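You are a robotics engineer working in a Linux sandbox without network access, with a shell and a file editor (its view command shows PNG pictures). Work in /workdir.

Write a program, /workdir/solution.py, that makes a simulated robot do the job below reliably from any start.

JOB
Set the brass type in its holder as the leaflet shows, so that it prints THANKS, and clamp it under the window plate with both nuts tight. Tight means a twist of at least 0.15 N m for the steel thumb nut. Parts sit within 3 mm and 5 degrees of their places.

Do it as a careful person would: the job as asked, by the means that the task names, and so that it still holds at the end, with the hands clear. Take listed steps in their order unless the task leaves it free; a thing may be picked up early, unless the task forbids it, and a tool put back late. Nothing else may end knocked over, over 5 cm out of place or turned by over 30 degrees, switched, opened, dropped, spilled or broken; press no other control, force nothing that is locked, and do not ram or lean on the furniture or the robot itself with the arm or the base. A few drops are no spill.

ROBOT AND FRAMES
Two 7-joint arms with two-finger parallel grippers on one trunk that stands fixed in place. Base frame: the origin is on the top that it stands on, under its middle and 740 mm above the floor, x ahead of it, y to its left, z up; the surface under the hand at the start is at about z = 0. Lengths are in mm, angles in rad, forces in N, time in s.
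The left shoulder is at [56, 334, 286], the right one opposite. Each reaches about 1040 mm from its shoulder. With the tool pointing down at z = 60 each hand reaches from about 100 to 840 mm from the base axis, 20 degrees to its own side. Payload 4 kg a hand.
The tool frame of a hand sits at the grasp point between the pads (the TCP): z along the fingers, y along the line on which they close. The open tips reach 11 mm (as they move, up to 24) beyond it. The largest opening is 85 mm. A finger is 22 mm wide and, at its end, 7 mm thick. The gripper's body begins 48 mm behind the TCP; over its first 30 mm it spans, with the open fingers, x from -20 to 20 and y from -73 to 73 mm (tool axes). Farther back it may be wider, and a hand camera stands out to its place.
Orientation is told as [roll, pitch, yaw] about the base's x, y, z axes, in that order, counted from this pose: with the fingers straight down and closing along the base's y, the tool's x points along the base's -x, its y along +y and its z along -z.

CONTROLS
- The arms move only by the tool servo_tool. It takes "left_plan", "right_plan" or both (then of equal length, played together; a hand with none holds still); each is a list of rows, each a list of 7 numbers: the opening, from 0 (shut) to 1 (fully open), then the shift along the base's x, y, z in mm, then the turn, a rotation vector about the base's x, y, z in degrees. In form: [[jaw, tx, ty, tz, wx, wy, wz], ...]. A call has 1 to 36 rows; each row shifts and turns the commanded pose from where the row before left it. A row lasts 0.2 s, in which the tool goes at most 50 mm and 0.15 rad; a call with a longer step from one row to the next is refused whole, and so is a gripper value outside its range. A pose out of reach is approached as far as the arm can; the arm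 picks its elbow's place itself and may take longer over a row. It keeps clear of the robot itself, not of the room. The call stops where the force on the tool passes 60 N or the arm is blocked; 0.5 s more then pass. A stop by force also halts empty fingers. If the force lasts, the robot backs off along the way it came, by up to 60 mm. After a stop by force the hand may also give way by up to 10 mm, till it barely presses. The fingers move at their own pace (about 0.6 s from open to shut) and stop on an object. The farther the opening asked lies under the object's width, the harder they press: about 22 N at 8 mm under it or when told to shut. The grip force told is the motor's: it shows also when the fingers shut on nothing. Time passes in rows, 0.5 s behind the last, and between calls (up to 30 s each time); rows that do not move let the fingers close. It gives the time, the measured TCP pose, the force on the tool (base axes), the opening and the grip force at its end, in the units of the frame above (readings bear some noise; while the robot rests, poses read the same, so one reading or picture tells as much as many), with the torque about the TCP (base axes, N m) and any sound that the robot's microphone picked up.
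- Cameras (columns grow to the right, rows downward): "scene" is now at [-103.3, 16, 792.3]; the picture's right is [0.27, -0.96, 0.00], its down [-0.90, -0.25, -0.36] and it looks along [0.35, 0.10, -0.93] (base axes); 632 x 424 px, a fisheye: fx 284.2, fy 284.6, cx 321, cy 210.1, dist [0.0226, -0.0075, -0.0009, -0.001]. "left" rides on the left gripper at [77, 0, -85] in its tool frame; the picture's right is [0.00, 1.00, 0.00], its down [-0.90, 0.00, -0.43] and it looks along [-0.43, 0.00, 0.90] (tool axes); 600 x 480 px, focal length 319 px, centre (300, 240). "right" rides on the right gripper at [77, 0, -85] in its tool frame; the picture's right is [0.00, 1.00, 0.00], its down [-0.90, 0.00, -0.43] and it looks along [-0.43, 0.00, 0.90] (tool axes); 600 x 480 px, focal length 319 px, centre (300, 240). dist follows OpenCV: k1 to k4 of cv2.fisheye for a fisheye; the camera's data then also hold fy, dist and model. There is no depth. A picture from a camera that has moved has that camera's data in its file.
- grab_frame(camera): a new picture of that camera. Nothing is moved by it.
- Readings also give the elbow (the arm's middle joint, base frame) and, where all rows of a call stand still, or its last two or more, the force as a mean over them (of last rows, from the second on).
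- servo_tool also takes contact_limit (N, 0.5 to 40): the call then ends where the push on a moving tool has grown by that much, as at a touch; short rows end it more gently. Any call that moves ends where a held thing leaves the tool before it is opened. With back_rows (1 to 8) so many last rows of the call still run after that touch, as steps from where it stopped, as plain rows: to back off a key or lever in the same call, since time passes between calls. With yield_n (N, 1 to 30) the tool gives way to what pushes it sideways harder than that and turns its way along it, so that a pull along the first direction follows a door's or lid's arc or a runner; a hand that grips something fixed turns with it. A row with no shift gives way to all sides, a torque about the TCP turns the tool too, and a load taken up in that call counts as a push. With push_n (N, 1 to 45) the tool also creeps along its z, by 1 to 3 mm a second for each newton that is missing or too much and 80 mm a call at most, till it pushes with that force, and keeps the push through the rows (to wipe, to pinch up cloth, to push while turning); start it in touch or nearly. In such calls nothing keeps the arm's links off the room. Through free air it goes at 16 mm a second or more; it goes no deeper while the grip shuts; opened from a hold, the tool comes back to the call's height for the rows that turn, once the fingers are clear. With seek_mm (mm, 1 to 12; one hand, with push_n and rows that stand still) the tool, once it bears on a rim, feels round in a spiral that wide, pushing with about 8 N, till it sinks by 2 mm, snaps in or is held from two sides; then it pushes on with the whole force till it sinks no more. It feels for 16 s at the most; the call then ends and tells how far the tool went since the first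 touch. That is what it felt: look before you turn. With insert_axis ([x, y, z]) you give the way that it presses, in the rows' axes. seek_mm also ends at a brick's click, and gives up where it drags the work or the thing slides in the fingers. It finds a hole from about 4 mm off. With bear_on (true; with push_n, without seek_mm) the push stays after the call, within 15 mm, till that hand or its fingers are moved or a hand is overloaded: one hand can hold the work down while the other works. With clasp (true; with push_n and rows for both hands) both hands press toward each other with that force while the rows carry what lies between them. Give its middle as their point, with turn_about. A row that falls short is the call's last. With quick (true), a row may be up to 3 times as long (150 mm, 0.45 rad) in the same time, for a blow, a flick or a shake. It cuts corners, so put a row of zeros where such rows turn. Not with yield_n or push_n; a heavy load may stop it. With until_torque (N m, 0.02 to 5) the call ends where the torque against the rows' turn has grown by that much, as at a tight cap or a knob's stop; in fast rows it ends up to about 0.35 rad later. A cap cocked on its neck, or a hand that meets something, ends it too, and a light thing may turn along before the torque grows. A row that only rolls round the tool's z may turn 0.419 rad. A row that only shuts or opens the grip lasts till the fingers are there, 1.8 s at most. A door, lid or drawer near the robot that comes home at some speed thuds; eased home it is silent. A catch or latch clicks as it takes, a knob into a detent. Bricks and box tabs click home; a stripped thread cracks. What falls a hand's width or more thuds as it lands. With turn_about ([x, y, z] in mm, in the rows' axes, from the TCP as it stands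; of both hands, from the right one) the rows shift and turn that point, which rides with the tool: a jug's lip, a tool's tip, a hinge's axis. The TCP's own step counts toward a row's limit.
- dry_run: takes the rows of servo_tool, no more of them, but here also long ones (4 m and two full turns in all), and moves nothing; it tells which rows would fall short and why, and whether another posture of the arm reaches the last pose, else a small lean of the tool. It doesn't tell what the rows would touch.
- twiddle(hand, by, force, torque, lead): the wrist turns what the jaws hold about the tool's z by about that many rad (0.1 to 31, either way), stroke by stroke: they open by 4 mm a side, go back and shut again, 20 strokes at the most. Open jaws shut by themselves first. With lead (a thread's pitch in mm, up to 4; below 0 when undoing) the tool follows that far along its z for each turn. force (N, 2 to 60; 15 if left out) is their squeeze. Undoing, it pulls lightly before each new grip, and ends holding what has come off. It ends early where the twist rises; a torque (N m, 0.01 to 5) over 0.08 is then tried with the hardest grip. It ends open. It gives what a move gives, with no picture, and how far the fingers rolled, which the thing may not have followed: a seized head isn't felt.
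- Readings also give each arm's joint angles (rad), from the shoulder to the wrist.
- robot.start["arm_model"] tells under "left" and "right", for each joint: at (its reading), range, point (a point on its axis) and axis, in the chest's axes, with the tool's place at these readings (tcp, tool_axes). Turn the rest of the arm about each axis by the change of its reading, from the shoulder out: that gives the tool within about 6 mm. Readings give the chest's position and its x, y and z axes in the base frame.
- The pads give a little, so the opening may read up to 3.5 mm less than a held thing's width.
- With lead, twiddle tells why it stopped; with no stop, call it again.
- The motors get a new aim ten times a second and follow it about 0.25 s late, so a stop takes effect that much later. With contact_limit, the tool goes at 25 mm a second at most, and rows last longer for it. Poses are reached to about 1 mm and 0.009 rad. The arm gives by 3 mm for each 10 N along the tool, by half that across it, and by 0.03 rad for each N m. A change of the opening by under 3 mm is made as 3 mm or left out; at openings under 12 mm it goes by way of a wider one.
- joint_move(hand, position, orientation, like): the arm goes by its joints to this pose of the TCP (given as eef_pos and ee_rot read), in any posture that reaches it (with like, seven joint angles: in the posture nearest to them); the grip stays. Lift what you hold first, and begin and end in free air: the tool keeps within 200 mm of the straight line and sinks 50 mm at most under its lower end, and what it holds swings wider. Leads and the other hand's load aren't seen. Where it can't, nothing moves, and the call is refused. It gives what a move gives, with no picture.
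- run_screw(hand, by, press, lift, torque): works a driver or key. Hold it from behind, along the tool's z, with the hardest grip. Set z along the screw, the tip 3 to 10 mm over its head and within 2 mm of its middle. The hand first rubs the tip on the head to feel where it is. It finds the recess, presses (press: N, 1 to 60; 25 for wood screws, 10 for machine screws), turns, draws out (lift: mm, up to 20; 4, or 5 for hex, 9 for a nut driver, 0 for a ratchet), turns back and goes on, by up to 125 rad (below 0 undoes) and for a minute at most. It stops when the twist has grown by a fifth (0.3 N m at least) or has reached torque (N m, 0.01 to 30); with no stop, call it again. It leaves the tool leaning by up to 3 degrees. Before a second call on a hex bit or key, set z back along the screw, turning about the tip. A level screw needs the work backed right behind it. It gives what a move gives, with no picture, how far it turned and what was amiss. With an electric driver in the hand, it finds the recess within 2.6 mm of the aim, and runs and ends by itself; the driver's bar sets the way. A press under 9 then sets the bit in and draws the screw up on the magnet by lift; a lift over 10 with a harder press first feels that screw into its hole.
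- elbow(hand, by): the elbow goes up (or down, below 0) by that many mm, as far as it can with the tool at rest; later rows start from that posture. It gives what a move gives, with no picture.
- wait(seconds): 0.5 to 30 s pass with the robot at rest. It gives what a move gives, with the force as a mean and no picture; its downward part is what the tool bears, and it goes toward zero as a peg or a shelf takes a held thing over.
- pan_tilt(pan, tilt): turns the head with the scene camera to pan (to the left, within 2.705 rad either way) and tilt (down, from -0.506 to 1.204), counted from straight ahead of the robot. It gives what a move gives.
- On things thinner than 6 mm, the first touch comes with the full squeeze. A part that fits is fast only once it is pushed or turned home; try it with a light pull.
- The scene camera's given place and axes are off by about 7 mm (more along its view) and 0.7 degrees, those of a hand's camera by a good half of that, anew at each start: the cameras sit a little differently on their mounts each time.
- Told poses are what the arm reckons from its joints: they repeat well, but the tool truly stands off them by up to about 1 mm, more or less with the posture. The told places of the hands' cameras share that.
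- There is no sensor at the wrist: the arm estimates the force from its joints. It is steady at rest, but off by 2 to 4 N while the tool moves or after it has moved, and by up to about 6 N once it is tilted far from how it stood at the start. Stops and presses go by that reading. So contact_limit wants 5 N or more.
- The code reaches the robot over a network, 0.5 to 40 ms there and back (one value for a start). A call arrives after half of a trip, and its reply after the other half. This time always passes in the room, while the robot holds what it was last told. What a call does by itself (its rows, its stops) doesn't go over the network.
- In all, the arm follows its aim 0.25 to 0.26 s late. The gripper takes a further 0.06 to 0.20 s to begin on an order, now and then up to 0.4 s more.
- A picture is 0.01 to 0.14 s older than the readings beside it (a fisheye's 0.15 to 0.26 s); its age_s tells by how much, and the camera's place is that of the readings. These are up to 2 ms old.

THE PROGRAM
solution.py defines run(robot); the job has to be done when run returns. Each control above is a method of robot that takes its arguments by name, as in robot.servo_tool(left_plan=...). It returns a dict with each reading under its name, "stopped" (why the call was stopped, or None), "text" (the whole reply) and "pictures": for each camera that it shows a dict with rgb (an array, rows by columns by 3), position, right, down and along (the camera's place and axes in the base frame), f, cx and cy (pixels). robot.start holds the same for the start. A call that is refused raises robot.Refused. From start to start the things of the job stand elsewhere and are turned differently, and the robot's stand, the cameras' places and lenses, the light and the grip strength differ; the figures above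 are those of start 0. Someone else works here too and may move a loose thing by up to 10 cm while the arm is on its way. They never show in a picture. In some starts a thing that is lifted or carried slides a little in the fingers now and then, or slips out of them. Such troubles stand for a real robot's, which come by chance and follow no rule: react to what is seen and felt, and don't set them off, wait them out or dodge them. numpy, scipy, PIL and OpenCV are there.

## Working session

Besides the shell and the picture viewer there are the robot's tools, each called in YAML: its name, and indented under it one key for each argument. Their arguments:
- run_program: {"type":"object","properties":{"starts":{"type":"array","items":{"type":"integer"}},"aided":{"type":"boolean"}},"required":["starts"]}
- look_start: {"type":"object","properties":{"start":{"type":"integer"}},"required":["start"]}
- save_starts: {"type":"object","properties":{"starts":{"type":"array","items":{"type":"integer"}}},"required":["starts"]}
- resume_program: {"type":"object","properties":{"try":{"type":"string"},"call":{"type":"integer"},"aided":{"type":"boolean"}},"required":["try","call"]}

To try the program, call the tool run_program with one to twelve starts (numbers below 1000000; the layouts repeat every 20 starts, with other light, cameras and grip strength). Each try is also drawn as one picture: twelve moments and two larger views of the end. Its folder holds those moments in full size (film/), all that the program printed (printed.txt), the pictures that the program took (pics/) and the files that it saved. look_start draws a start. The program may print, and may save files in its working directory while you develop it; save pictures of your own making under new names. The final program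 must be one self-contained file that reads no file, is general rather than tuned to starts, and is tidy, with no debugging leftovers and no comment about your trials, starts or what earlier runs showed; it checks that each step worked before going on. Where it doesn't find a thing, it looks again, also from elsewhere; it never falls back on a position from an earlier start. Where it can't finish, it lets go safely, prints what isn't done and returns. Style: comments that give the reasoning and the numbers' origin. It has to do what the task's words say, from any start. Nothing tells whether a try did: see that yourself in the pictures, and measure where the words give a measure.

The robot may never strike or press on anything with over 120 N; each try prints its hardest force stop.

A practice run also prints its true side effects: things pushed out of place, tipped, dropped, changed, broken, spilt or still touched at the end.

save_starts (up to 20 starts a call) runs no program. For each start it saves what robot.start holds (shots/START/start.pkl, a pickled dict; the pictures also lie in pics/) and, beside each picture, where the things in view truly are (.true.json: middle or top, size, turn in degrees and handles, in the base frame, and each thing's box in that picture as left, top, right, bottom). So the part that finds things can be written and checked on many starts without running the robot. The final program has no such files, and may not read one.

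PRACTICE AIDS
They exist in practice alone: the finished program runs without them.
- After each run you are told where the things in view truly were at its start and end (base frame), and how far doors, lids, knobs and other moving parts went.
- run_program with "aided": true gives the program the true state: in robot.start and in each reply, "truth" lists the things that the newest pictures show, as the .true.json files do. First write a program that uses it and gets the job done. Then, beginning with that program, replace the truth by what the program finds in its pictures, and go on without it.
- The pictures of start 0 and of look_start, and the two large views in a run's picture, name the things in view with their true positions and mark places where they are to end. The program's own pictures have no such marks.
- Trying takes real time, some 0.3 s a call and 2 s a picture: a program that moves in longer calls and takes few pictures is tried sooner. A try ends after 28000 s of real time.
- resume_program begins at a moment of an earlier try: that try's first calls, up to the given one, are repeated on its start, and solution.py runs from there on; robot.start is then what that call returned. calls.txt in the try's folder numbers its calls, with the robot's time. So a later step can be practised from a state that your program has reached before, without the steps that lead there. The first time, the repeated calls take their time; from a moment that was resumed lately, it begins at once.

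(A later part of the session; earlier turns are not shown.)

```bash
cd /workdir; cat dev/p8_*.py; cat dev/zlog.py
```

```text
# ---------------------------------------------------------------- the job

DITHER = ((0, 0), (0, 0), (0, 0.5), (0, -0.5), (0.6, 0), (-0.6, 0), (0, 1), (0, -1))  # for a part that has not gone in
MOST_STEPS, MOST_REPEATS = 80, 8  # before it gives up; without a mishap the job takes about 15 steps


class Job(Bench):
    """The steps of the leaflet. Which one is due is told from where the things are, so it can go on after a mishap."""

    def __init__(self, robot):
        super().__init__(robot)
        self.refusal = robot.Refused
        self.threaded = set()  # the studs (1 or -1, along the holder's x) whose thread has taken a nut
        self.tight = set()  # and those whose nut has stood against the full twist
        self.repeats = 0  # how often the trouble at hand has come up before

    def is_seated(self, thing):
        """Inside the 3 mm and 5 degrees that are allowed, with a margin for the measurement."""
        miss = abs(offset(self.holder.pose @ seat(thing.name), thing.pose))
        return np.all(miss < (1.8, 1.5, 1.8, 3.5, 3.5, 3.5))

    def nut_on(self, side):
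        """The upright nut that has this stud in its hole, or None."""
        for nut in self.named("nut"):
            miss = offset(self.holder.pose @ seat("nut", side), nut.pose)
            if np.linalg.norm(miss[:2]) < 6 and miss[2] < STUD_HEIGHT - PLATE_THICKNESS - 2 and tilt(nut.pose) < 10:
                return nut
        return None

    def steps_left(self):
        """What is still to do, in the leaflet's order: a description, and what does it."""
        steps, ends = [], (("first", 1), ("second", -1))
        if not (self.threaded or self.blocks and self.is_seated(self.plate)):
            if self.blocks and not self.plate_is_aside():
                steps.append(("put the plate back", functools.partial(self.lay_out, self.plate)))
            steps += [(f"set the {letter}", functools.partial(self.set_type, letter)) for letter in WORD
                      if not any(map(self.is_seated, self.named(letter)))]
            steps.append(("lay the plate on", self.lay_plate))
        steps += [(f"put the {name} nut on", functools.partial(self.start_nut, side)) for name, side in ends
                  if not self.nut_on(side)]
        return steps + [(f"tighten the {name} nut", functools.partial(self.tighten, side)) for name, side in ends
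                        if side not in self.tight]

    # -------- fetching

    def choose_grip(self, thing, grips, places):
        """A hand, a grip and an opening that get the thing to one of these places, and that place; or None."""
        grips = sorted(grips, key=lambda grip: grip.cost + CHANCE.uniform(0, 5 * self.repeats))  # vary what fails
        for hand, grip in itertools.product(list(self.hands), grips):
            opening = opening_for(hand, thing, grip)
            for place in places(hand, grip) if opening else ():
                tools = [pose @ grip.tool for pose in (thing.pose, place)]
                if hand.reaches(tools[1], shift(z=APPROACH) @ tools[1]):
                    hand.make_way()
                    if all(map(hand.spares_robot, tools)):
                        return hand, grip, opening, place
                    break
        return None

    def pick_up(self, thing, hand, grip, opening):
        """The last look is from right above the grip, as the thing may have been moved while the arm was on its way."""
        hand.set_jaws(opening)
        hand.travel(thing.pose @ grip.tool @ shift(z=-APPROACH))
        self.confirm(thing, [hand.look()])
        hand.take(thing, grip)

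    def fetch(self, thing, place, facing):
        """Takes a part up so that it can go into its place and returns the hand, or else lays it out better.

        If it can, it chooses the grip with which the camera will stand out along the holder's x to this side.
        """
        if tilt(thing.pose) < 3:
            grips = [grip._replace(cost=grip.cost - facing * grip.tool[0, 0]) for grip in fitting_grips(thing)]
            choice = self.choose_grip(thing, grips, lambda *_: [self.holder.pose @ place])
            if choice:
                hand = choice[0]
                self.pick_up(thing, *choice[:3])
                self.refit_load(hand, hand.look(), (2, 2, 0.05))
                hand.lift()
                return hand
        self.lay_out(thing)
        return None

    def free_spots(self, thing):
        """Other places in the middle of the board, where both hands work well; the roomy and near ones first."""
        spots = level(np.mgrid[200:400:20, -200:201:20].reshape(2, -1).T, BOARD_TOP + 10)
        spots = spots[self.board.is_under(spots - (25, 0, 0)) & self.board.is_under(spots + (25, 0, 0))
                      & (thing.distance(spots) > 20)]
        room = np.min([other.distance(spots) for other in self.obstacles()[1:] if other not in (thing, self.board)], 0)
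        return spots[np.argsort(np.linalg.norm(spots - thing.position, axis=1) / 20 - np.minimum(room, 60))][:6]

    def resting_places(self, thing, way, hand, grip):
        """Poses on free spots, for the plate first on its blocks, at which there is room for a thing and the hand."""
        rest = rest_for(thing, grip, way)
        height = BOARD_TOP - carry(rest, thing.shape.corners)[:, 2].min()
        places = [self.blocks.pose, self.blocks.pose @ turn(z=180)] if thing is self.plate else []
        places += [shift(*spot[:2], height) @ turn(z=yaw) @ rest
                   for yaw, spot in itertools.product((90, -90, 180, 0), self.free_spots(thing))]
        for place in places:
            above, others = shift(z=1) @ place, [body for body in self.obstacles() if body is not thing]
            if (hand.has_room(above @ grip.tool, grip.width + 12, 0.5, but=thing) and hand.reaches(place @ grip.tool)
                    and not any(body.touches(carry(above, thing.shape.skin), 0.5) for body in others)):
                yield place

    def lay_out(self, thing):
        """Moves a part that leans, lies or is hard to get at to a free spot.

        The hand leans by 62 degrees at most, so a part that is upside down is righted in two such moves.
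        """
        for way in WAYS:
            grips = all_grips(thing)
            leans = [max(tilt(pose @ grip.tool @ DOWN) for pose in (thing.pose, rest_for(thing, grip, way)))
                     for grip in grips]
            grips = [grip._replace(cost=grip.cost + 0.3 * lean) for grip, lean in zip(grips, leans) if lean < STEEPEST]
            choice = self.choose_grip(thing, grips, functools.partial(self.resting_places, thing, way))
            if choice:
                hand, grip, opening, place = choice
                self.pick_up(thing, hand, grip, opening)
                hand.lift()
                if not hand.put_down(place):
                    raise Trouble(f"there is no clear way to put the {thing.name} down")
                return self.take_stock(thing)
        raise Trouble(f"there is no way to grip the {thing.name}", thing)

    # -------- fitting

    def refit_load(self, hand, view, spread):
        """Fits the load in the fingers: a type by its glyph, and the plate, which may swing, also by its lean."""
        load = hand.load
        seen = Thing(load.name, load.pose, GLYPHS.get(load.name))
        if load is self.plate:
            met = fit([seen], [view], (3, 3, 3, 0.3, 6, 0.3), (16, 12, 8, 6, 4, 3, 2, 2))[0]
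        else:
            met = fit([seen], [view], (*spread, 0.1, 0.1, 0.3), (10, 8, 6, 4, 3, 2, 2))[0]
        if met < MET or tilt(seen.pose) > 10:
            raise Trouble(f"the {load.name} sits badly in the fingers")
        load.pose, hand.hold = seen.pose, inverse(hand.pose) @ seen.pose

    def sight_load(self, hand):
        """Fits the load in the fingers and the holder in one picture, so that the camera's own errors drop out.

        One picture hardly tells a shift away from the camera from one downwards. What a small part has moved by
        since it was lifted is put down to its weight.
        """
        view = hand.look()
        self.refit_load(hand, view, (0.3, 0.3, 3))
        self.track_holder([view])

    def lower_into(self, hand, place, rim, depth):
        """Lowers the load to a place in the holder's axes. It would meet a rim that far above it if it were off.

        It has gone in once it is depth below the rim. If not, it is lifted, sighted again and tried a little aside.
        """
        def tool(x, y, z):
            return self.holder.pose @ shift(x, y, z) @ place @ inverse(hand.hold)

        for x, y in DITHER:
            hand.glide(tool(x, y, rim + 3), pace=4, feel=True)
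            self.sight_load(hand)
            hand.glide(tool(x, y, rim + 2), pace=2, feel=True)
            hand.glide(tool(x, y, -2.5), pace=1.2, feel=True)
            if offset(self.holder.pose @ place, hand.load.pose)[2] < rim - depth:
                return
        raise Trouble(f"the {hand.load.name} does not go in")

    def set_type(self, letter):
        """A type goes in clear of the row, where it cannot land on its neighbour, and is then slid up to it."""
        if not self.named(letter):
            if not self.named("type"):
                raise Trouble(f"the {letter} has not been found")
            return self.lay_out(self.named("type")[0])
        row = self.named(*WORD[:WORD.index(letter)])
        thing, place = self.named(letter)[0], seat(letter)
        strays = [part for part in self.named(*TYPES, "type", "nut") if self.is_over_holder(part)
                  and part not in row + [thing]]
        if strays:  # the fingers are wider than a type, so only the row's last one can be set or taken
            return self.lay_out(min(strays, key=lambda part: offset(self.holder.pose, part.pose)[0]))
        hand = self.fetch(thing, place, 1 if place[0, 3] > 20 else -1)  # so that an end of the holder is in view
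        if hand:
            end = min((offset(self.holder.pose, part.pose)[0] - TYPES[part.name][0] / 2 for part in row),
                      default=POCKET_LENGTH / 2)
            leeway = min(3, (end - TYPES[letter][0] + POCKET_LENGTH / 2) / 2)
            entry = shift(end - leeway - TYPES[letter][0] / 2, 0, place[2, 3])
            hand.travel(self.holder.pose @ shift(z=35) @ entry @ inverse(hand.hold))
            self.sight_load(hand)
            self.lower_into(hand, entry, POCKET_DEPTH, 4)
            if letter != WORD[-1]:
                hand.glide(self.holder.pose @ shift(z=0.7) @ place @ inverse(hand.hold), pace=1, feel=True)
            self.let_go(hand, thing)

    def let_go(self, hand, thing):
        hand.release()
        view = hand.look()
        thing.pose = self.holder.pose @ levelled(inverse(self.holder.pose) @ thing.pose, seat(thing.name)[2, 3])
        self.track_holder([view])
        self.confirm(thing, [view])

    def inspect_row(self):
        """Checks the place of each type that is set and reads its glyph: the right one, the right way up."""
        row = list(filter(self.is_seated, self.named(*WORD)))
        views = self.look_round(self.holder.position, distance=200)
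        self.track_holder(views)
        for thing in row:
            self.confirm(thing, views)
            read, match = read_glyph(thing, views)
            self.align(read)
            if match < LEGIBLE or read.name != thing.name or not self.is_seated(read):
                raise Trouble(f"the {thing.name} is not set right", thing)

    def lay_plate(self):
        """The plate hides the holder, which is then followed by the glyphs in the window."""
        self.inspect_row()
        hand = self.fetch(self.plate, seat("plate"), 1)
        if hand:
            hand.travel(self.holder.pose @ shift(z=35) @ inverse(hand.hold))
            self.sight_load(hand)
            self.lower_into(hand, seat("plate"), STUD_HEIGHT, 12)
            self.let_go(hand, self.plate)

    def start_nut(self, side):
        """A nut that is in line drops about 3.5 mm over the stud's tip before the thread takes it."""
        loose = [nut for nut in self.named("nut") if nut not in (self.nut_on(1), self.nut_on(-1))]
        if not loose:
            raise Trouble("a nut has not been found")
        top = shift(z=STUD_HEIGHT - PLATE_THICKNESS - 3.5) @ seat("nut", side)
        nut = min(loose, key=lambda nut: gap(nut.pose, self.holder.pose @ top))
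        hand = self.fetch(nut, top, -side)
        if hand:
            hand.travel(self.holder.pose @ shift(z=22) @ top @ inverse(hand.hold))
            self.sight_load(hand)
            self.lower_into(hand, top, 3.5, 1.5)
            hand.screw(2)
            nut.pose = levelled(nut.pose, hand.pose[2, 3] - hand.hold[2, 3])
            hand.release()

    def slack(self, nut):
        """How far a nut stands above the plate; slanting views from all round tell that to about 0.3 mm."""
        views = self.look_round(nut.position, slant=40, distance=150)
        self.track_holder(views)
        for thing in (nut, self.plate):
            self.confirm(thing, views, ON_STUD)
        return offset(self.plate.pose, nut.pose)[2] - NUT_HEIGHT / 2

    def tighten(self, side):
        """A nut is run down by a turn more than its slack, and wrenched only once it has been seen to sit.

        After its first two turns it hangs about 4 mm above the plate. One that is upside down has slid right down.
        """
        nut = self.nut_on(side)
        slack = self.slack(nut)
        if nut is not self.nut_on(side):
            raise Trouble("the nut is not on its stud", nut)
        if slack < 2 and side not in self.threaded:
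            nut.pose = nut.pose @ turn(x=180)
            return
        self.threaded.add(side)
        grips = [grip._replace(cost=self.hands[0].effort(nut.pose @ grip.tool)) for grip in fitting_grips(nut)]
        choice = self.choose_grip(nut, grips, lambda *_: [nut.pose @ turn(z=-50)])  # with room for a stroke
        if not choice:
            raise Trouble("there is no way to grip the nut", nut)
        hand, grip, opening, _ = choice
        hand.set_jaws(opening)
        hand.travel(nut.pose @ grip.tool @ shift(z=-APPROACH))
        hand.run_in(nut, grip)
        if slack > 1.2:
            hand.screw(slack / PITCH + 1)
            nut.pose = shift(z=-slack) @ nut.pose
        elif hand.wrench():
            self.tight.add(side)
        hand.release()

    # -------- the whole

    def get_clear(self):
        """Puts down what a hand still holds, at worst right where it is, and lifts the hand clear."""
        hand = self.hands[0]
        if hand.load:
            hand.glide(shift(z=20) @ hand.pose)
            grip = hand.grip._replace(tool=inverse(hand.hold))
            places = (place for way in WAYS for place in self.resting_places(hand.load, way, hand, grip))
            if not any(map(hand.put_down, itertools.islice(places, 4))):
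                hand.let_down()
        elif hand.pose[2, 3] < 90:
            hand.release()

    def recover(self, stray, thorough):
        """Gets clear and has a fresh look, also at the row, which may have been knocked."""
        self.get_clear()
        self.take_stock(None if stray in map(self.nut_on, self.threaded) else stray, thorough)
        if self.plate_is_aside() and any(map(self.is_seated, self.named(*WORD))):
            self.inspect_row()

    def carry_out(self):
        """Takes the steps in turn. If a trouble comes up a second time, the whole table is looked over."""
        troubles, stray, fresh = collections.Counter(), None, False
        for _ in range(MOST_STEPS):
            step = "look round"
            try:
                if not fresh:
                    self.recover(stray, self.repeats > 0)
                    stray, fresh = None, True
                if not self.steps_left():
                    return
                step, action = self.steps_left()[0]
                action()
                self.repeats = 0
            except (Trouble, self.refusal) as trouble:
                print(f"While trying to {step}: {trouble}.")
                stray, fresh = getattr(trouble, "stray", None) or self.hands[0].load or stray, False
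                self.repeats = troubles[str(trouble)]
                troubles[str(trouble)] += 1
                if self.repeats == MOST_REPEATS:
                    return

    def withdraw(self):
        for action in (self.get_clear, self.hands[0].park, self.hands[1].park):
            try:
                action()
            except (Trouble, self.refusal) as trouble:
                print(f"While withdrawing: {trouble}.")


def run(robot):
    job = Job(robot)
    job.carry_out()
    job.withdraw()
    undone = [step for step, _ in job.steps_left()]
    print("Not done: " + ", ".join(undone) if undone else "Done: THANKS is set and clamped.")


# ======== development only
import builtins, time as _time, traceback, pickle
np.set_printoptions(precision=2, suppress=True, linewidth=220)
_log = open("log.txt", "w"); _S = dict(n=0, pic=0, clock=0.0, depth=0, job=None, t0=_time.time(), dbg=0)
def L(*a): builtins.print(f"[{_S['n']:4d} {_S['clock']:6.0f} {_time.time()-_S['t0']:5.0f}]" + " " * _S['depth'], *a, file=_log, flush=True)
def print(*a): builtins.print(*a); L("PRINT", *a)
def six(P): return np.r_[P[:3, 3], rotation_vector(P @ turn(z=-heading(P)))[:2], heading(P)]
def _s(x):
    if isinstance(x, Thing): return f"{x.name}{six(x.pose)}"
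    if isinstance(x, Hand): return x.name
    if isinstance(x, Grip): return f"grip{six(x.tool@DOWN)}w{x.width}"
    if isinstance(x, np.ndarray): return str(six(x if x[2, 2] > 0 else x @ DOWN) if x.shape == (4, 4) else x)
    if isinstance(x, (list, tuple)): return f"<{len(x)}>" if len(x) > 8 or (x and isinstance(x[0], View)) else "(" + ",".join(map(_s, x)) + ")"
    if isinstance(x, float): return f"{x:.2f}"
    if isinstance(x, (View, Survey)) or callable(x): return "."
    return str(x)
def _wrap(cls, name):
    f = getattr(cls, name)
    def g(self, *a, **k):
        L(">", name, *map(_s, a)); _S['depth'] += 1
        try: r = f(self, *a, **k)
        finally: _S['depth'] -= 1
        if r is not None and not isinstance(r, (View, Survey)): L("<", name, _s(r))
        return r
    setattr(cls, name, g)
for _n in "survey set_up calibrate turn_holder_by_mark find_large_parts find_again examine find_types find_nuts find_stray take_stock recover confirm choose_grip pick_up lay_out sight_load lower_into set_type inspect_row lay_plate start_nut slack tighten get_clear".split():
    if hasattr(Job, _n): _wrap(Job, _n)
for _n in "take release put_down let_down screw wrench".split(): _wrap(Hand, _n)
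_glide = Hand.glide
def glide(self, target, pace=20.0, feel=False):
    r = _glide(self, target, pace, feel); L("glide", _s(target), "miss", offset(target, self.pose), "TOUCH" if r else "", f"w{self.width}"); return r
Hand.glide = glide
_make = Trip.make
def make(self):
    n = _S['n']; t0 = _time.time(); r = _make(self)
    if not r or _S['n'] - n > 1 or self.overlap > 1: L("trip", self.hand.name, _s(self.stops[0]), _s(self.stops[1]), len(self.stops), "swings", _S['n'] - n, "overlap", self.overlap, r)
    return r
Trip.make = make
_view = View.__init__
def view_init(self, *a):
    _view(self, *a); self.n = _S['n']; self.args = a
View.__init__ = view_init
def _draw(view, things, others):
    im = cv2.resize((255 * (view.image[:, :, ::-1] / 255.) ** .7).astype('u1'), None, fx=2, fy=2, interpolation=cv2.INTER_CUBIC)
    for t in things:
        p, u, n = sight(t, view, [o for o in others if o is not t])
        for q, ok in zip(u, distinct(u, n)): cv2.circle(im, tuple(np.round(((q + .5) * 2 - .5) * 16).astype(int)), 16, (0, 0, 255) if ok else (255, 128, 0), -1, cv2.LINE_AA, 4)
    return im
_fit = fit; _rec = recognise; _S['quiet'] = False; _FITS = []
def fit(things, views, spread, reaches=(6, 4, 3, 2, 2), others=(), riders=(), calibrate=False):
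    before = [t.pose for t in things]; r = _fit(things, views, spread, reaches, others, riders, calibrate)
    if not _S['quiet']:
        for t, b, m in zip(things, before, r): L("fit", _s(t), "by", offset(b, t.pose), f"met {m:.2f}", "views", [v.n for v in views] if len(views) < 4 else len(views))
        if calibrate: L("mount", offset(np.eye(4), views[0].camera.mount))
        _FITS.append(dict(views=[v.n for v in views], things=[(t.name, b, t.pose) for t, b in zip(things, before)], others=[(t.name, t.pose) for t in others if t not in things], spread=spread, reaches=reaches, met=r, riders=[(t.name, t.pose) for t in riders]))
    return r
def recognise(name, spot, views, others, ground):
    _S['quiet'] = True
    try: r = _rec(name, spot, views, others, ground)
    finally: _S['quiet'] = False
    L("recognise", [v.n for v in views], _s(r)); return r
_VIEWS = {}
_look = Hand.look
def look(self):
    v = _look(self); _VIEWS[v.n] = dict(hand=self.name, told=v.told, f=v.focal, centre=v.centre, tool=self.pose, width=self.width, truth=_S.get('truth'), load=self.load and (self.load.name, self.load.pose), bias=self.camera.bias)
    if self.load and _S.get('truth'):
        t = min(_S['truth'], key=lambda t: np.linalg.norm(t['centre'] - self.load.position)); L('TRUTH', t['name'], t['centre'], t['yaw'], t['tilt'], 'vs', _s(self.load))
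    return v
Hand.look = look
_move = Job.move_holder
class _R:
    def __init__(s, r): s.r = r; s.start = r.start; s.Refused = r.Refused
    def __getattr__(s, name):
        def f(**k):
            _S['n'] += 1
            try: r = getattr(s.r, name)(**k)
            except s.r.Refused as e: L("REFUSED", name, str(e)[:200]); raise
            _S['clock'] = r.get('clock', _S['clock'])
            if name == 'grab_frame' and 'truth' in r: _S['truth'] = r['truth'] if isinstance(r['truth'], list) else r['truth']['things']
            if name == 'twiddle': L('twiddle', {x: r[x] for x in r if x in ('stopped', 'fingers rolled', 'strokes')}, r['text'].split('clock')[0], r[k['hand'] + '_eef_pos'], r[k['hand'] + '_width'])
            elif name == 'dry_run':
                if 'no clear' in r['text']: L('dry', r['text'][-90:].replace('\n', ' '))
            elif r.get('stopped') and 'as much as was asked' not in r['stopped']: L("STOPPED", name, r['stopped'])
            for line in r.get('text', '').split('\n'):
                if 'sound' in line or 'heard' in line or 'thud' in line: L("SOUND", line)
            return r
        return f
_init = Job.__init__
def job_init(self, robot): _init(self, robot); _S['job'] = self
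Job.__init__ = job_init
_run = run
def run(robot):
    try: _run(_R(robot))
    except Exception: L(traceback.format_exc()); builtins.print(traceback.format_exc()[-600:])
    j = _S['job']
    for t in j.obstacles()[5:]: L("END", _s(t), offset(j.holder.pose, t.pose) if j.holder and j.is_over_holder(t) else "")
    pickle.dump(dict(fits=_FITS, views=_VIEWS, cams={h.name: (h.camera.mount, h.camera.felt, h.camera.bias, h.camera.place) for h in j.hands}), open("dbg.pkl", "wb"))
```

```bash
cd /workdir; for s in 2 15 13; do echo == $s; cat runs/027_start$s/printed.txt | uniq -c | cut -c1-170; done; cat dev/x_drop.py | head -60
```

```text
== 2
      1 While trying to set the A: the A has slipped out of the fingers.
      1 FORCED N 22 0 0
      1 While trying to set the N: the N has slipped out of the fingers.
      1 While trying to look round: the A is not set right.
      9 While trying to set the A: the A has not been found.
      1 Not done: set the A, set the N, set the K, set the S, lay the plate on, put the first nut on, put the second nut on, tighten the first nut, tighten the second nut
== 15
      1 FORCED A -40 0 20
      1 While trying to set the A: the A has slipped out of the fingers.
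      1 FORCED plate 0 -15 0
      1 While trying to lay the plate on: the plate has slipped out of the fingers.
      2 While trying to put the plate back: the fingers have not got the plate.
      1 While trying to look round: the right hand has fallen short.
      1 While trying to put the plate back: the fingers have not got the plate.
      1 While trying to look round: the left hand has fallen short.
      1 While trying to put the plate back: the fingers have not got the plate.
      1 While trying to look round: the right hand has fallen short.
      1 While trying to put the plate back: the fingers have not got the plate.
      1 While trying to look round: the left hand has fallen short.
      1 FORCED nut -30.0 -15 0
      3 While trying to put the first nut on: the nut has slipped out of the fingers.
      2 While trying to put the first nut on: there is no clear way to put the nut down.
      1 While trying to look round: the nut has slipped out of the fingers.
      9 While trying to put the first nut on: there is no way to grip the nut.
      1 Not done: put the first nut on, tighten the first nut, tighten the second nut
== 13
      1 FORCED T 20 95 0
      1 While trying to set the T: the T has slipped out of the fingers.
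      1 FORCED plate 5 5 5
      1 While trying to lay the plate on: the plate has slipped out of the fingers.
      2 While trying to put the plate back: the fingers have not got the plate.
      1 While trying to look round: the right hand has fallen short.
      2 While trying to put the plate back: the fingers have not got the plate.
      1 While trying to look round: the right hand has fallen short.
      1 While trying to put the plate back: the fingers have not got the plate.
      1 While trying to look round: the left hand has fallen short.
      1 While trying to put the plate back: the fingers have not got the plate.
      1 While trying to look round: the right hand has fallen short.
      1 While trying to lay the plate on: the fingers have not got the plate.
      1 FORCED nut 25.0 0 0
      1 While trying to put the first nut on: the nut has slipped out of the fingers.
      1 Done: THANKS is set and clamped.


_DROPS = {(430.2, 424.8, 341.4): {'A': (0, 0, 0), 'plate': (0, 0, 0), 'nut': (0, 0, 0)}, (402.3, 223.0, 357.7): {'N': (22, 0, 0), 'plate': (0, 15, 0), 'nut': (-60, 0, 0)}, (402.7, 222.4, 328.4): {'S': (0, 0, 0), 'plate': (0, 35, 0), 'nut': (-20, 10, 0)}, (434.4, 150.1, 303.4): {'K': (0, 20, 0), 'plate': (10, 55, 0), 'nut': (10, 25, 0)}, (437.5, 140.7, 351.2): {'T': (0, 0, 0), 'plate': (40, -25, 10), 'nut': (5, 0, 0)}, (440.3, 446.6, 300.7): {'H': (0, 35, 0), 'plate': (20, 0, 0), 'nut': (-101, 0, 0)}, (451.9, 301.7, 263.5): {'S': (50, 0, 0), 'plate': (-30, 70, 0), 'nut': (0, -30, 0)}, (415.7, 197.0, 356.6): {'T': (20, 95, 0), 'plate': (5, 5, 5), 'nut': (25, 0, 0)}, (484.0, 247.6, 257.0): {'A': (-40, 0, 20), 'plate': (0, -15, 0), 'nut': (-30, -15, 0)}, (489.3, 234.9, 247.7): {'H': (10, 8, 0), 'plate': (50, 30, 0), 'nut': (2, 2, 0)}}
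_sight = Job.sight_load
def sight_load(self, hand):
    todo = _S.setdefault('drops', dict(min(_DROPS.items(), key=lambda e: np.linalg.norm(np.array(e[0]) - hand.robot.start['left_eef_pos']))[1]))
    if hand.load.name in todo:
        x, y, yaw = todo.pop(hand.load.name); H = self.holder.pose
        if hand.load.name == 'nut': x *= np.sign(offset(H, hand.pose)[0])
        hand.glide(shift(*H[:3, :3] @ (x, y, 0)) @ hand.pose @ turn(z=yaw)); print('FORCED', hand.load.name, x, y, yaw)
        hand.set_jaws(min(85, hand.width + 14)); hand.servo([np.zeros(6)] * 3); hand.set_jaws(0)
    _sight(self, hand)
Job.sight_load = sight_load
```

```bash
cd /workdir; ls runs/027_start15 runs/027_start15/film; grep -n "take \|fingers have not\|fallen short\|> release" runs/027_start15/log.txt | cut -c1-200 | head -70
```

```text
runs/027_start15:
calls.txt
dbg.pkl
film
film.png
log.txt
pics
printed.txt
solution.py

runs/027_start15/film:
00_0s.png
01_61s.png
02_129s.png
03_312s.png
04_488s.png
05_755s.png
06_1039s.png
07_1279s.png
08_1579s.png
09_2165s.png
10_2687s.png
11_3166s.png
57:[ 153    274   223]   > take T[424.13 -41.54  18.89  -0.03  -0.02 -61.17] grip[ -3.1    0.    22.87   0.     0.   180.  ]w22.0
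76:[ 165    287   239]  > release
89:[ 173    296   246]    > take H[ 94.86 -23.47  10.99   0.02   0.04 -16.09] grip[  1.5   -0.    22.87   0.     0.   180.  ]w22.0
97:[ 180    311   260]     > release
112:[ 197    332   276]   > take H[ 199.84 -199.17   18.92    0.06   -0.01  -90.28] grip[ -2.5    0.    22.87   0.     0.   180.  ]w22.0
131:[ 209    346   291]  > release
142:[ 217    358   299]   > take A[319.35 279.5   18.95  -0.04  -0.03 -39.68] grip[-1.4   0.   22.87  0.    0.    0.  ]w22.0
153:[ 227    371   311]   > release
172:[ 252    414   342]   > take A[ 233.77   17.84   37.1     0.23    0.18 -109.59] grip[-1.4   0.   22.87  0.    0.    0.  ]w22.0
191:[ 264    428   359]  > release
202:[ 272    434   364]   > take N[ 294.08   70.92   18.95   -0.     -0.01 -128.6 ] grip[-2.15  0.   22.87  0.    0.    0.  ]w22.0
221:[ 284    449   385]  > release
232:[ 292    463   395]   > take K[397.43  39.73  18.9    0.04  -0.04  85.24] grip[-2.8   0.   22.87  0.    0.    0.  ]w22.0
251:[ 304    486   422]  > release
262:[ 313    511   438]   > take S[260.43 262.12  18.94  -0.01  -0.04 -68.97] grip[-4.2   0.   22.87  0.    0.    0.  ]w22.0
280:[ 324    524   455]  > release
305:[ 341    542   470]   > take plate[ 344.19 -104.99   22.87   -0.01   -0.39  -90.06] grip[  0.     0.    12.65   0.     0.   180.  ]w52.0
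316:[ 351    553   482]   > release
332:[ 386    634   542]   > take plate[194.56 -14.37  22.97   0.09 -23.68 -90.04] grip[  0.   -11.63  20.18 -18.    -0.   180.  ]w14.859876200006886
336:[ 389    638   547] PRINT While trying to put the plate back: the fingers have not got the plate.
339:[ 389    638   547]   > release
355:[ 423    715   609]   > take plate[190.7  -15.73  21.81  -0.38 -20.31 -89.88] grip[  0.   -11.63  20.18 -18.     0.     0.  ]w14.859876200006886
358:[ 426    719   613] PRINT While trying to put the plate back: the fingers have not got the plate.
361:[ 426    719   613]   > release
362:[ 428    721   617] PRINT While trying to look round: the right hand has fallen short.
365:[ 428    721   617]   > release
381:[ 461    792   666]   > take plate[193.29 -14.67  22.63   0.06 -22.64 -90.02] grip[  0.   -11.63  20.18 -18.    -0.   180.  ]w14.859876200006886
384:[ 464    795   670] PRINT While trying to put the plate back: the fingers have not got the plate.
387:[ 464    795   670]   > release
388:[ 466    798   675] PRINT While trying to look round: the left hand has fallen short.
391:[ 466    798   675]   > release
407:[ 499    872   733]   > take plate[196.59 -15.61  23.31  -0.29 -23.92 -90.05] grip[  0.   -11.63  20.18 -18.     0.     0.  ]w14.859876200006886
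410:[ 502    876   736] PRINT While trying to put the plate back: the fingers have not got the plate.
413:[ 502    876   736]   > release
414:[ 504    879   739] PRINT While trying to look round: the right hand has fallen short.
417:[ 504    879   739]   > release
441:[ 555    991   829]   > take plate[191.77 -14.46  22.76   0.08 -22.62 -90.12] grip[  0.   -11.63  20.18 -18.    -0.   180.  ]w14.859876200006886
444:[ 558    995   831] PRINT While trying to put the plate back: the fingers have not got the plate.
447:[ 558    995   831]   > release
448:[ 560    998   834] PRINT While trying to look round: the left hand has fallen short.
451:[ 560    998   834]   > release
475:[ 611   1105   907]   > take plate[188.62 -15.42  21.34  -0.25 -19.75 -90.01] grip[  0.   -12.31  18.08 -18.     0.     0.  ]w14.859876200006886
484:[ 619   1118   921]    > release
518:[ 671   1214   990]   > take plate[ 345.8  -104.38   22.93    0.01    0.57  -89.7 ] grip[  0.     0.    12.65   0.     0.   180.  ]w52.0
536:[ 682   1227  1006]  > release
547:[ 690   1236  1013]   > take nut[ 280.64 -201.61   13.      0.01   -0.03    0.  ] grip[ 0.    0.   21.37  0.    0.    0.  ]w22.0
558:[ 700   1259  1041]   > release
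593:[ 799   1475  1212]    > take nut[200.   -97.32  18.79  -1.73 -89.2  175.73] grip[-21.37   0.     7.    -0.   -90.     0.  ]w22.0
600:[ 803   1480  1218]   > release
630:[ 868   1618  1331]    > take nut[ 200.91 -100.58   19.24   -3.72  -90.55  177.28] grip[-21.37   0.     7.    -0.   -90.   180.  ]w22.0
637:[ 872   1622  1335]   > release
665:[ 934   1744  1423]    > take nut[ 201.55 -102.53   19.09   -6.56  -90.28  175.84] grip[-21.37   0.     7.    -0.   -90.   180.  ]w22.0
673:[ 941   1758  1438]     > release
688:[ 957   1781  1456]    > take nut[ 313.17 -100.12   19.1   -91.59    0.56   89.51] grip[-17.35   0.    18.1   -0.   -60.   180.  ]w22.0
717:[ 984   1821  1502]     > release
731:[1000   1850  1522]   > take nut[339.8  -98.84  13.    -0.    -0.01  -0.  ] grip[ 0.    0.   21.37  0.    0.    0.  ]w22.0
751:[1012   1912  1594]  > release
759:[1019   1939  1609]   > take nut[ 81.91 -90.55   4.99   0.01  -0.01   0.  ] grip[  0.     0.    21.37   0.     0.   165.  ]w22.0
779:[1031   2003  1701]  > release
799:[1049   2043  1733]    > take nut[ 233.95 -116.14   35.04   45.9  -173.32  -60.29] grip[ -16.     -4.29  -17.65   31.06 -115.91   15.  ]w22.0
```

```bash
cd /workdir; sed -n 325,368p runs/027_start15/log.txt | cut -c1-220; echo ...; sed -n 785,900p runs/027_start15/log.txt | cut -c1-220
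```

```text
[ 381    628   536]   > find_nuts .
[ 381    628   537] > lay_out plate[194.44 -14.67  23.    -0.01 -23.63 -89.95]
[ 381    628   537]  > choose_grip plate[194.44 -14.67  23.    -0.01 -23.63 -89.95] <210> .
[ 383    628   539]  < choose_grip (left,grip[  0.   -11.63  20.18 -18.    -0.   180.  ]w14.859876200006886,26.86,[ 344.49 -104.73   23.      0.      0.    -89.99])
[ 383    628   539]  > pick_up plate[194.44 -14.67  23.    -0.01 -23.63 -89.95] left grip[  0.   -11.63  20.18 -18.    -0.   180.  ]w14.859876200006886 26.86
[ 386    634   542]   > confirm plate[194.44 -14.67  23.    -0.01 -23.63 -89.95] <1>
[ 386    634   542]    fit plate[194.56 -14.37  22.97   0.09 -23.68 -90.04] by [-0.29  0.09 -0.07  0.05  0.1  -0.11] met 0.98 views [386]
[ 386    634   542]   > take plate[194.56 -14.37  22.97   0.09 -23.68 -90.04] grip[  0.   -11.63  20.18 -18.    -0.   180.  ]w14.859876200006886
[ 387    635   542]    glide [173.33 -14.44  61.65   0.1   -5.68  89.98] miss [-0.26  0.89 -0.43  0.22  0.12  0.19]  w26.7
[ 388    637   544]    glide [175.8  -14.39  36.77   0.1   -5.68  89.98] miss [-0.61  0.24  0.36 -0.18 -0.06  0.09]  w26.7
[ 389    638   547]    STOPPED servo_tool stopped in row 1 (left hand): the held thing left the tool; the commanded pose is now the measured one
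[ 389    638   547] PRINT While trying to put the plate back: the fingers have not got the plate.
[ 389    638   547] > recover plate[194.56 -14.37  22.97   0.09 -23.68 -90.04] False
[ 389    638   547]  > get_clear
[ 389    638   547]   > release
[ 391    640   549]    glide [171.6  -15.08  85.87  -0.12  -5.61  89.9 ] miss [ 0.6   0.21  0.17 -0.    0.06 -0.01]  w11.9
[ 391    640   549]  > take_stock plate[194.56 -14.37  22.97   0.09 -23.68 -90.04] False
[ 391    640   549]   > survey ((260,150,280,0),(260,230,300,90),(260,30,300,90),(270,100,280,180))
[ 409    690   587]   > find_large_parts .
[ 409    690   589]    > find_again plate[194.56 -14.37  22.97   0.09 -23.68 -90.04] (plate[189.46 -15.71  21.25  -0.21 -20.78  90.22],plate[194.56 -14.37  22.97   0.09 -23.68 -90.04])
[ 418    704   600]     fit plate[190.32 -15.41  22.25   0.04 -21.82  89.94] by [ 0.3  -1.15  0.63 -1.03 -0.24 -0.33] met 0.95 views [412, 415, 418]
[ 418    704   600]    < find_again [190.32 -15.41  22.25   0.04 -21.82 -90.06]
[ 418    704   600]   > find_types .
[ 418    704   601]   > find_nuts .
[ 418    704   602] > lay_out plate[190.32 -15.41  22.25   0.04 -21.82 -90.06]
[ 418    704   602]  > choose_grip plate[190.32 -15.41  22.25   0.04 -21.82 -90.06] <210> .
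[ 420    704   603]  < choose_grip (right,grip[  0.   -11.63  20.18 -18.     0.     0.  ]w14.859876200006886,26.86,[ 344.49 -104.73   23.      0.      0.    -89.99])
[ 420    704   603]  > pick_up plate[190.32 -15.41  22.25   0.04 -21.82 -90.06] right grip[  0.   -11.63  20.18 -18.     0.     0.  ]w14.859876200006886 26.86
[ 423    715   609]   > confirm plate[190.32 -15.41  22.25   0.04 -21.82 -90.06] <1>
[ 423    715   609]    fit plate[190.7  -15.73  21.81  -0.38 -20.31 -89.88] by [ 0.32  0.19 -0.55 -1.51 -0.41  0.25] met 0.96 views [423]
[ 423    715   609]   > take plate[190.7  -15.73  21.81  -0.38 -20.31 -89.88] grip[  0.   -11.63  20.18 -18.     0.     0.  ]w14.859876200006886
[ 424    716   610]    glide [171.78 -15.46  61.68  -0.41  -2.31 -89.95] miss [-0.94 -0.19  0.3  -0.33  0.01  0.06]  w26.7
[ 425    718   611]    glide [172.79 -15.64  36.7   -0.41  -2.31 -89.95] miss [-0.47  0.45 -1.06  0.19  0.12  0.18]  w26.7
[ 426    719   613] PRINT While trying to put the plate back: the fingers have not got the plate.
[ 426    719   613] > recover plate[190.7  -15.73  21.81  -0.38 -20.31 -89.88] True
[ 426    719   613]  > get_clear
[ 426    719   613]   > release
[ 428    721   617] PRINT While trying to look round: the right hand has fallen short.
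[ 428    721   617] > recover plate[190.7  -15.73  21.81  -0.38 -20.31 -89.88] False
[ 428    721   617]  > get_clear
[ 428    721   617]   > release
[ 429    722   617]    glide [169.29 -15.99 127.74  -0.52  -2.18 -90.  ] miss [ 0.39  0.73 -0.51 -0.    0.11  0.  ]  w11.9
[ 429    722   617]  > take_stock plate[190.7  -15.73  21.81  -0.38 -20.31 -89.88] False
[ 429    722   617]   > survey ((260,150,280,0),(260,230,300,90),(260,30,300,90),(270,100,280,180))
...
[1044   2026  1717]   fit holder[234.62 -14.61  24.8    0.02  -0.1  -89.94] by [-0.5   0.18 -0.2   0.1   0.02  0.23] met 0.80 views [1036, 1041, 1044]
[1044   2026  1717]   > confirm nut[ 234.64 -115.39   38.87   -0.03    0.34  -90.05] <3> (1,1,3,0.30,0.30,0.30)
[1044   2026  1717]    fit nut[ 233.98 -116.29   35.18   -0.03    0.3   -90.05] by [ 0.9  -0.64 -3.69  0.04  0.   -0.  ] met 0.89 views [1036, 1041, 1044]
[1044   2026  1717]   > confirm plate[234.61 -14.61  29.8    0.02  -0.1  -89.94] <3> (1,1,3,0.30,0.30,0.30)
[1044   2026  1717]    fit plate[234.74 -15.01  29.8    0.02   0.09 -90.01] by [ 0.4   0.13  0.   -0.2   0.   -0.07] met 0.94 views [1036, 1041, 1044]
[1044   2026  1717]  < slack 0.42
[1044   2026  1717] > start_nut 1
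[1044   2026  1717]  > lay_out nut[ 233.98 -116.29   35.18   18.38 -178.76  -78.21]
[1044   2026  1717]   > choose_grip nut[ 233.98 -116.29   35.18   18.38 -178.76  -78.21] () .
[1044   2026  1718]   > choose_grip nut[ 233.98 -116.29   35.18   18.38 -178.76  -78.21] <1296> .
[1046   2026  1725]   < choose_grip (left,grip[ -16.     -4.29  -17.65   31.06 -115.91   15.  ]w22.0,34.00,[ 220.   -200.     18.89  -90.      0.     75.  ])
[1046   2026  1725]   > pick_up nut[ 233.98 -116.29   35.18   18.38 -178.76  -78.21] left grip[ -16.     -4.29  -17.65   31.06 -115.91   15.  ]w22.0 34.00
[1049   2043  1733]    > confirm nut[ 233.98 -116.29   35.18   18.38 -178.76  -78.21] <1>
[1049   2043  1733]     fit nut[ 233.95 -116.14   35.04   45.9  -173.32  -60.29] by [-0.15  0.03  0.15 -0.39  0.15  0.  ] met 0.85 views [1049]
[1049   2043  1733]    > take nut[ 233.95 -116.14   35.04   45.9  -173.32  -60.29] grip[ -16.     -4.29  -17.65   31.06 -115.91   15.  ]w22.0
[1050   2044  1733]     glide [244.23 -79.14  64.95 -58.19  16.03  75.31] miss [ 0.1   0.31  0.09 -0.21 -0.47 -0.1 ]  w32.7
[1051   2046  1734]     glide [ 238.46 -100.08   52.58  -58.19   16.03   75.31] miss [ 0.25  0.43 -0.38  0.01 -0.13 -0.12]  w32.7
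[1053   2048  1737]   glide [238.1  -99.78  97.89 -58.07  15.98  75.43] miss [ 0.34 -0.35 -0.42  0.06 -0.    0.03]  w22.7
[1053   2048  1737]   > put_down [ 220.   -200.     18.89  -90.      0.     75.  ]
[1054   2048  1738]    REFUSED joint_move it found no way there; nothing moved
[1055   2048  1739]    REFUSED joint_move it found no way there; nothing moved
[1056   2048  1740]    REFUSED joint_move it found no way there; nothing moved
[1056   2048  1740]    trip left [238.5  -99.68  98.39 -58.09  15.91  75.44] [ 220.   -217.95   80.66   30.13   -0.01   90.11] 16 swings 3 overlap 1 False
[1057   2048  1742]    REFUSED joint_move it found no way there; nothing moved
[1058   2048  1745]    REFUSED joint_move it found no way there; nothing moved
[1059   2048  1745]    REFUSED joint_move it found no way there; nothing moved
[1059   2048  1745]    trip left [238.5  -99.68  98.39 -58.09  15.91  75.44] [ 220.   -217.95   80.66   30.13   -0.01   90.11] 66 swings 3 overlap 1 False
[1059   2048  1745]   < put_down False
[1059   2048  1745] PRINT While trying to put the first nut on: there is no clear way to put the nut down.
[1059   2048  1745] > recover nut[ 233.96 -115.94   80.54   53.16 -171.28  -55.51] True
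[1059   2048  1745]  > get_clear
[1060   2053  1747]   glide [238.5  -99.68 118.39 -58.09  15.91  75.44] miss [-0.29  0.07  0.31 -0.   -0.   -0.  ]  w22.7
[1060   2053  1747]   > put_down [ 240.   -200.     18.89  -90.      0.     75.  ]
[1060   2053  1747]    trip left [238.4  -99.78 117.99 -58.09  15.91  75.44] [ 240.   -217.95   80.66   30.13   -0.01   90.11] 16 swings 0 overlap 1 False
[1060   2053  1747]    trip left [238.4  -99.78 117.99 -58.09  15.91  75.44] [ 240.   -217.95   80.66   30.13   -0.01   90.11] 66 swings 0 overlap 1 False
[1060   2053  1747]   < put_down False
[1060   2053  1747]   > put_down [ 220.   -200.     18.89  -90.      0.     75.  ]
[1061   2053  1748]    REFUSED joint_move it found no way there; nothing moved
[1062   2053  1749]    REFUSED joint_move it found no way there; nothing moved
[1063   2053  1751]    REFUSED joint_move it found no way there; nothing moved
[1063   2053  1751]    trip left [238.4  -99.78 117.99 -58.09  15.91  75.44] [ 220.   -217.95   80.66   30.13   -0.01   90.11] 16 swings 3 overlap 1 False
[1065   2058  1757]    REFUSED joint_move it found no way there; nothing moved
[1066   2058  1758]    REFUSED joint_move it found no way there; nothing moved
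[1067   2058  1759]    REFUSED joint_move it found no way there; nothing moved
[1067   2058  1759]    trip left [238.4  -99.78 117.99 -58.09  15.91  75.44] [ 220.   -217.95   80.66   30.13   -0.01   90.11] 66 swings 4 overlap 1 False
[1067   2058  1759]   < put_down False
[1067   2058  1759]   > put_down [ 260.   -200.     18.89  -90.      0.     75.  ]
[1067   2058  1759]    trip left [201.1  -58.78 126.39 -45.93  14.02  37.09] [ 260.   -217.95   80.66   30.13   -0.01   90.11] 16 swings 0 overlap 1 False
[1067   2058  1760]    trip left [201.1  -58.78 126.39 -45.93  14.02  37.09] [ 260.   -217.95   80.66   30.13   -0.01   90.11] 66 swings 0 overlap 1 False
[1067   2058  1760]   < put_down False
[1067   2058  1760]   > put_down [ 200.   -200.     18.89  -90.      0.     75.  ]
[1068   2058  1761]    REFUSED joint_move it found no way there; nothing moved
[1069   2058  1762]    REFUSED joint_move it found no way there; nothing moved
[1070   2062  1765]    STOPPED joint_move stopped (left hand): the held thing left the tool; the commanded pose is now the measured one
[1070   2062  1765]    SOUND heard: thud
[1070   2062  1765] PRINT While trying to look round: the nut has slipped out of the fingers.
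[1070   2062  1765] > recover nut[201.58 -72.94 131.49  16.77 148.   -79.18] True
[1070   2062  1765]  > get_clear
[1070   2062  1765]  > take_stock nut[201.58 -72.94 131.49  16.77 148.   -79.18] True
[1070   2062  1765]   > find_stray nut[201.58 -72.94 131.49  16.77 148.   -79.18]
[1070   2062  1765]    > examine nut [201.58 -72.94  16.  ]
[1079   2082  1784]     recognise [1073, 1076, 1079] None
[1085   2095  1795]     trip left [196.3  -24.28 116.19 -20.57  20.54 164.72] [208.06 -43.08 122.91 -17.32 -20.17  -3.01] 16 swings 2 overlap 1 True
[1089   2099  1801]     recognise [1082, 1086, 1089] None
[1089   2099  1801]   > survey ((260,150,280,0),(260,230,300,90),(260,30,300,90),(270,100,280,180))
[1108   2152  1836]   > find_large_parts .
[1108   2152  1837]    > find_again plate[234.74 -15.01  29.8    0.02   0.09 -90.01] (plate[237.21 -17.44  32.47   1.5    4.34  89.77],plate[234.74 -15.01  29.8    0.02   0.09 -90.01])
[1117   2165  1846]     fit plate[234.42 -15.31  30.21   0.     0.4   89.88] by [ 2.05  2.61 -2.52 -3.94  1.49  0.11] met 0.92 views [1111, 1114, 1117]
[1117   2165  1846]    < find_again [234.42 -15.31  30.21   0.     0.4  -90.12]
[1117   2165  1846]   > find_types .
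[1117   2165  1847]   > find_nuts .
[1117   2165  1848]    > examine nut [216.  92.  35.]
[1126   2181  1859]     recognise [1120, 1123, 1126] None
[1135   2202  1874]     recognise [1129, 1132, 1135] None
[1135   2202  1874]    > examine nut [218.  -8.  35.]
[1144   2217  1885]     recognise [1138, 1141, 1144] None
[1153   2236  1899]     recognise [1147, 1150, 1153] None
[1153   2236  1899]    > examine nut [78. -8. 13.]
[1159   2254  1909]     trip right [112.9   66.7   86.88 -20.14  18.6   82.83] [106.74 -17.21 120.02 -10.8   -2.39 -41.17] 16 swings 2 overlap 1 True
[1163   2267  1917]     trip right [106.5  -17.7  119.88 -10.94  -2.41 -41.15] [139.84   4.48 104.57  10.41  17.5   43.46] 16 swings 2 overlap 1 True
[1164   2267  1919]     recognise [1156, 1160, 1164] None
[1173   2294  1938]     trip right [123.    12.1  112.48 -28.13   7.43 -44.58] [117.51  -1.22 116.71  20.18  19.01  83.89] 16 swings 2 overlap 1 True
[1174   2294  1940]     recognise [1167, 1170, 1174] nut[ 66.33  -6.9   10.87 -76.89  45.04  56.35]
[1174   2294  1940]    < examine nut[ 66.33  -6.9   10.96 -76.89  45.04  56.35]
[1174   2294  1940] > start_nut 1
[1174   2294  1940]  > lay_out nut[ 66.33  -6.9   10.96 -76.89  45.04  56.35]
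[1174   2294  1940]   > choose_grip nut[ 66.33  -6.9   10.96 -76.89  45.04  56.35] <324> .
[1174   2294  1941]   > choose_grip nut[ 66.33  -6.9   10.96 -76.89  45.04  56.35] <1170> .
[1174   2294  1943]   > choose_grip nut[ 66.33  -6.9   10.96 -76.89  45.04  56.35] <1170> .
[1174   2294  1945] PRINT While trying to put the first nut on: there is no way to grip the nut.
[1174   2294  1945] > recover nut[ 66.33  -6.9   10.96 -76.89  45.04  56.35] False
[1174   2294  1945]  > get_clear
[1174   2294  1945]  > take_stock nut[ 66.33  -6.9   10.96 -76.89  45.04  56.35] False
[1174   2294  1945]   > find_stray nut[ 66.33  -6.9   10.96 -76.89  45.04  56.35]
[1174   2294  1945]    > examine nut [66.33 -6.9  16.  ]
[1180   2319  1959]     trip right [100.9   68.2   90.18 -20.09  18.51  82.63] [112.18 -13.03 117.11 -13.28   7.56 -42.65] 16 swings 2 overlap 1 True
[1184   2331  1968]     trip right [112.4  -13.2  117.18 -13.49   7.55 -42.46] [ 93.07  23.43 119.58   7.36  11.53  82.22] 16 swings 2 overlap 1 True
[1185   2331  1970]     recognise [1177, 1181, 1185] None
[1191   2349  1982]     trip right [114.9   77.2   70.48 -28.05  31.17  85.27] [111.44  12.68 115.73 -28.06   7.68 -44.67] 16 swings 2 overlap 1 True
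[1195   2360  1990]     trip right [110.9   12.5  115.78 -28.27   7.49 -44.74] [105.84  -0.12 119.71  20.18  19.01  83.89] 16 swings 2 overlap 1 True
[1196   2360  1992]     recognise [1188, 1192, 1196] nut[ 66.17  -6.62  11.12 -76.29  45.9   59.49]
[1196   2360  1992]    < examine nut[ 66.17  -6.62  10.98 -76.29  45.9   59.49]
[1196   2360  1992] > start_nut 1
[1196   2360  1992]  > lay_out nut[ 66.17  -6.62  10.98 -76.29  45.9   59.49]
[1196   2360  1992]   > choose_grip nut[ 66.17  -6.62  10.98 -76.29  45.9   59.49] <306> .
[1196   2360  1993]   > choose_grip nut[ 66.17  -6.62  10.98 -76.29  45.9   59.49] <1242> .
[1196   2360  1995]   > choose_grip nut[ 66.17  -6.62  10.98 -76.29  45.9   59.49] <1242> .
[1196   2360  1997] PRINT While trying to put the first nut on: there is no way to grip the nut.
[1196   2360  1997] > recover nut[ 66.17  -6.62  10.98 -76.29  45.9   59.49] True
[1196   2360  1997]  > get_clear
[1196   2360  1997]  > take_stock nut[ 66.17  -6.62  10.98 -76.29  45.9   59.49] True
[1196   2360  1997]   > find_stray nut[ 66.17  -6.62  10.98 -76.29  45.9   59.49]
[1196   2360  1997]    > examine nut [66.17 -6.62 16.  ]
[1202   2384  2011]     trip right [101.    68.2   90.08 -20.09  18.73  83.09] [112.02 -12.75 117.11 -13.28   7.56 -42.65] 16 swings 2 overlap 1 True
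[1206   2397  2019]     trip right [111.9  -12.7  116.58 -13.36   7.46 -42.75] [ 92.92  23.71 119.58   7.36  11.53  82.22] 16 swings 2 overlap 1 True
[1207   2397  2021]     recognise [1199, 1203, 1207] None
```

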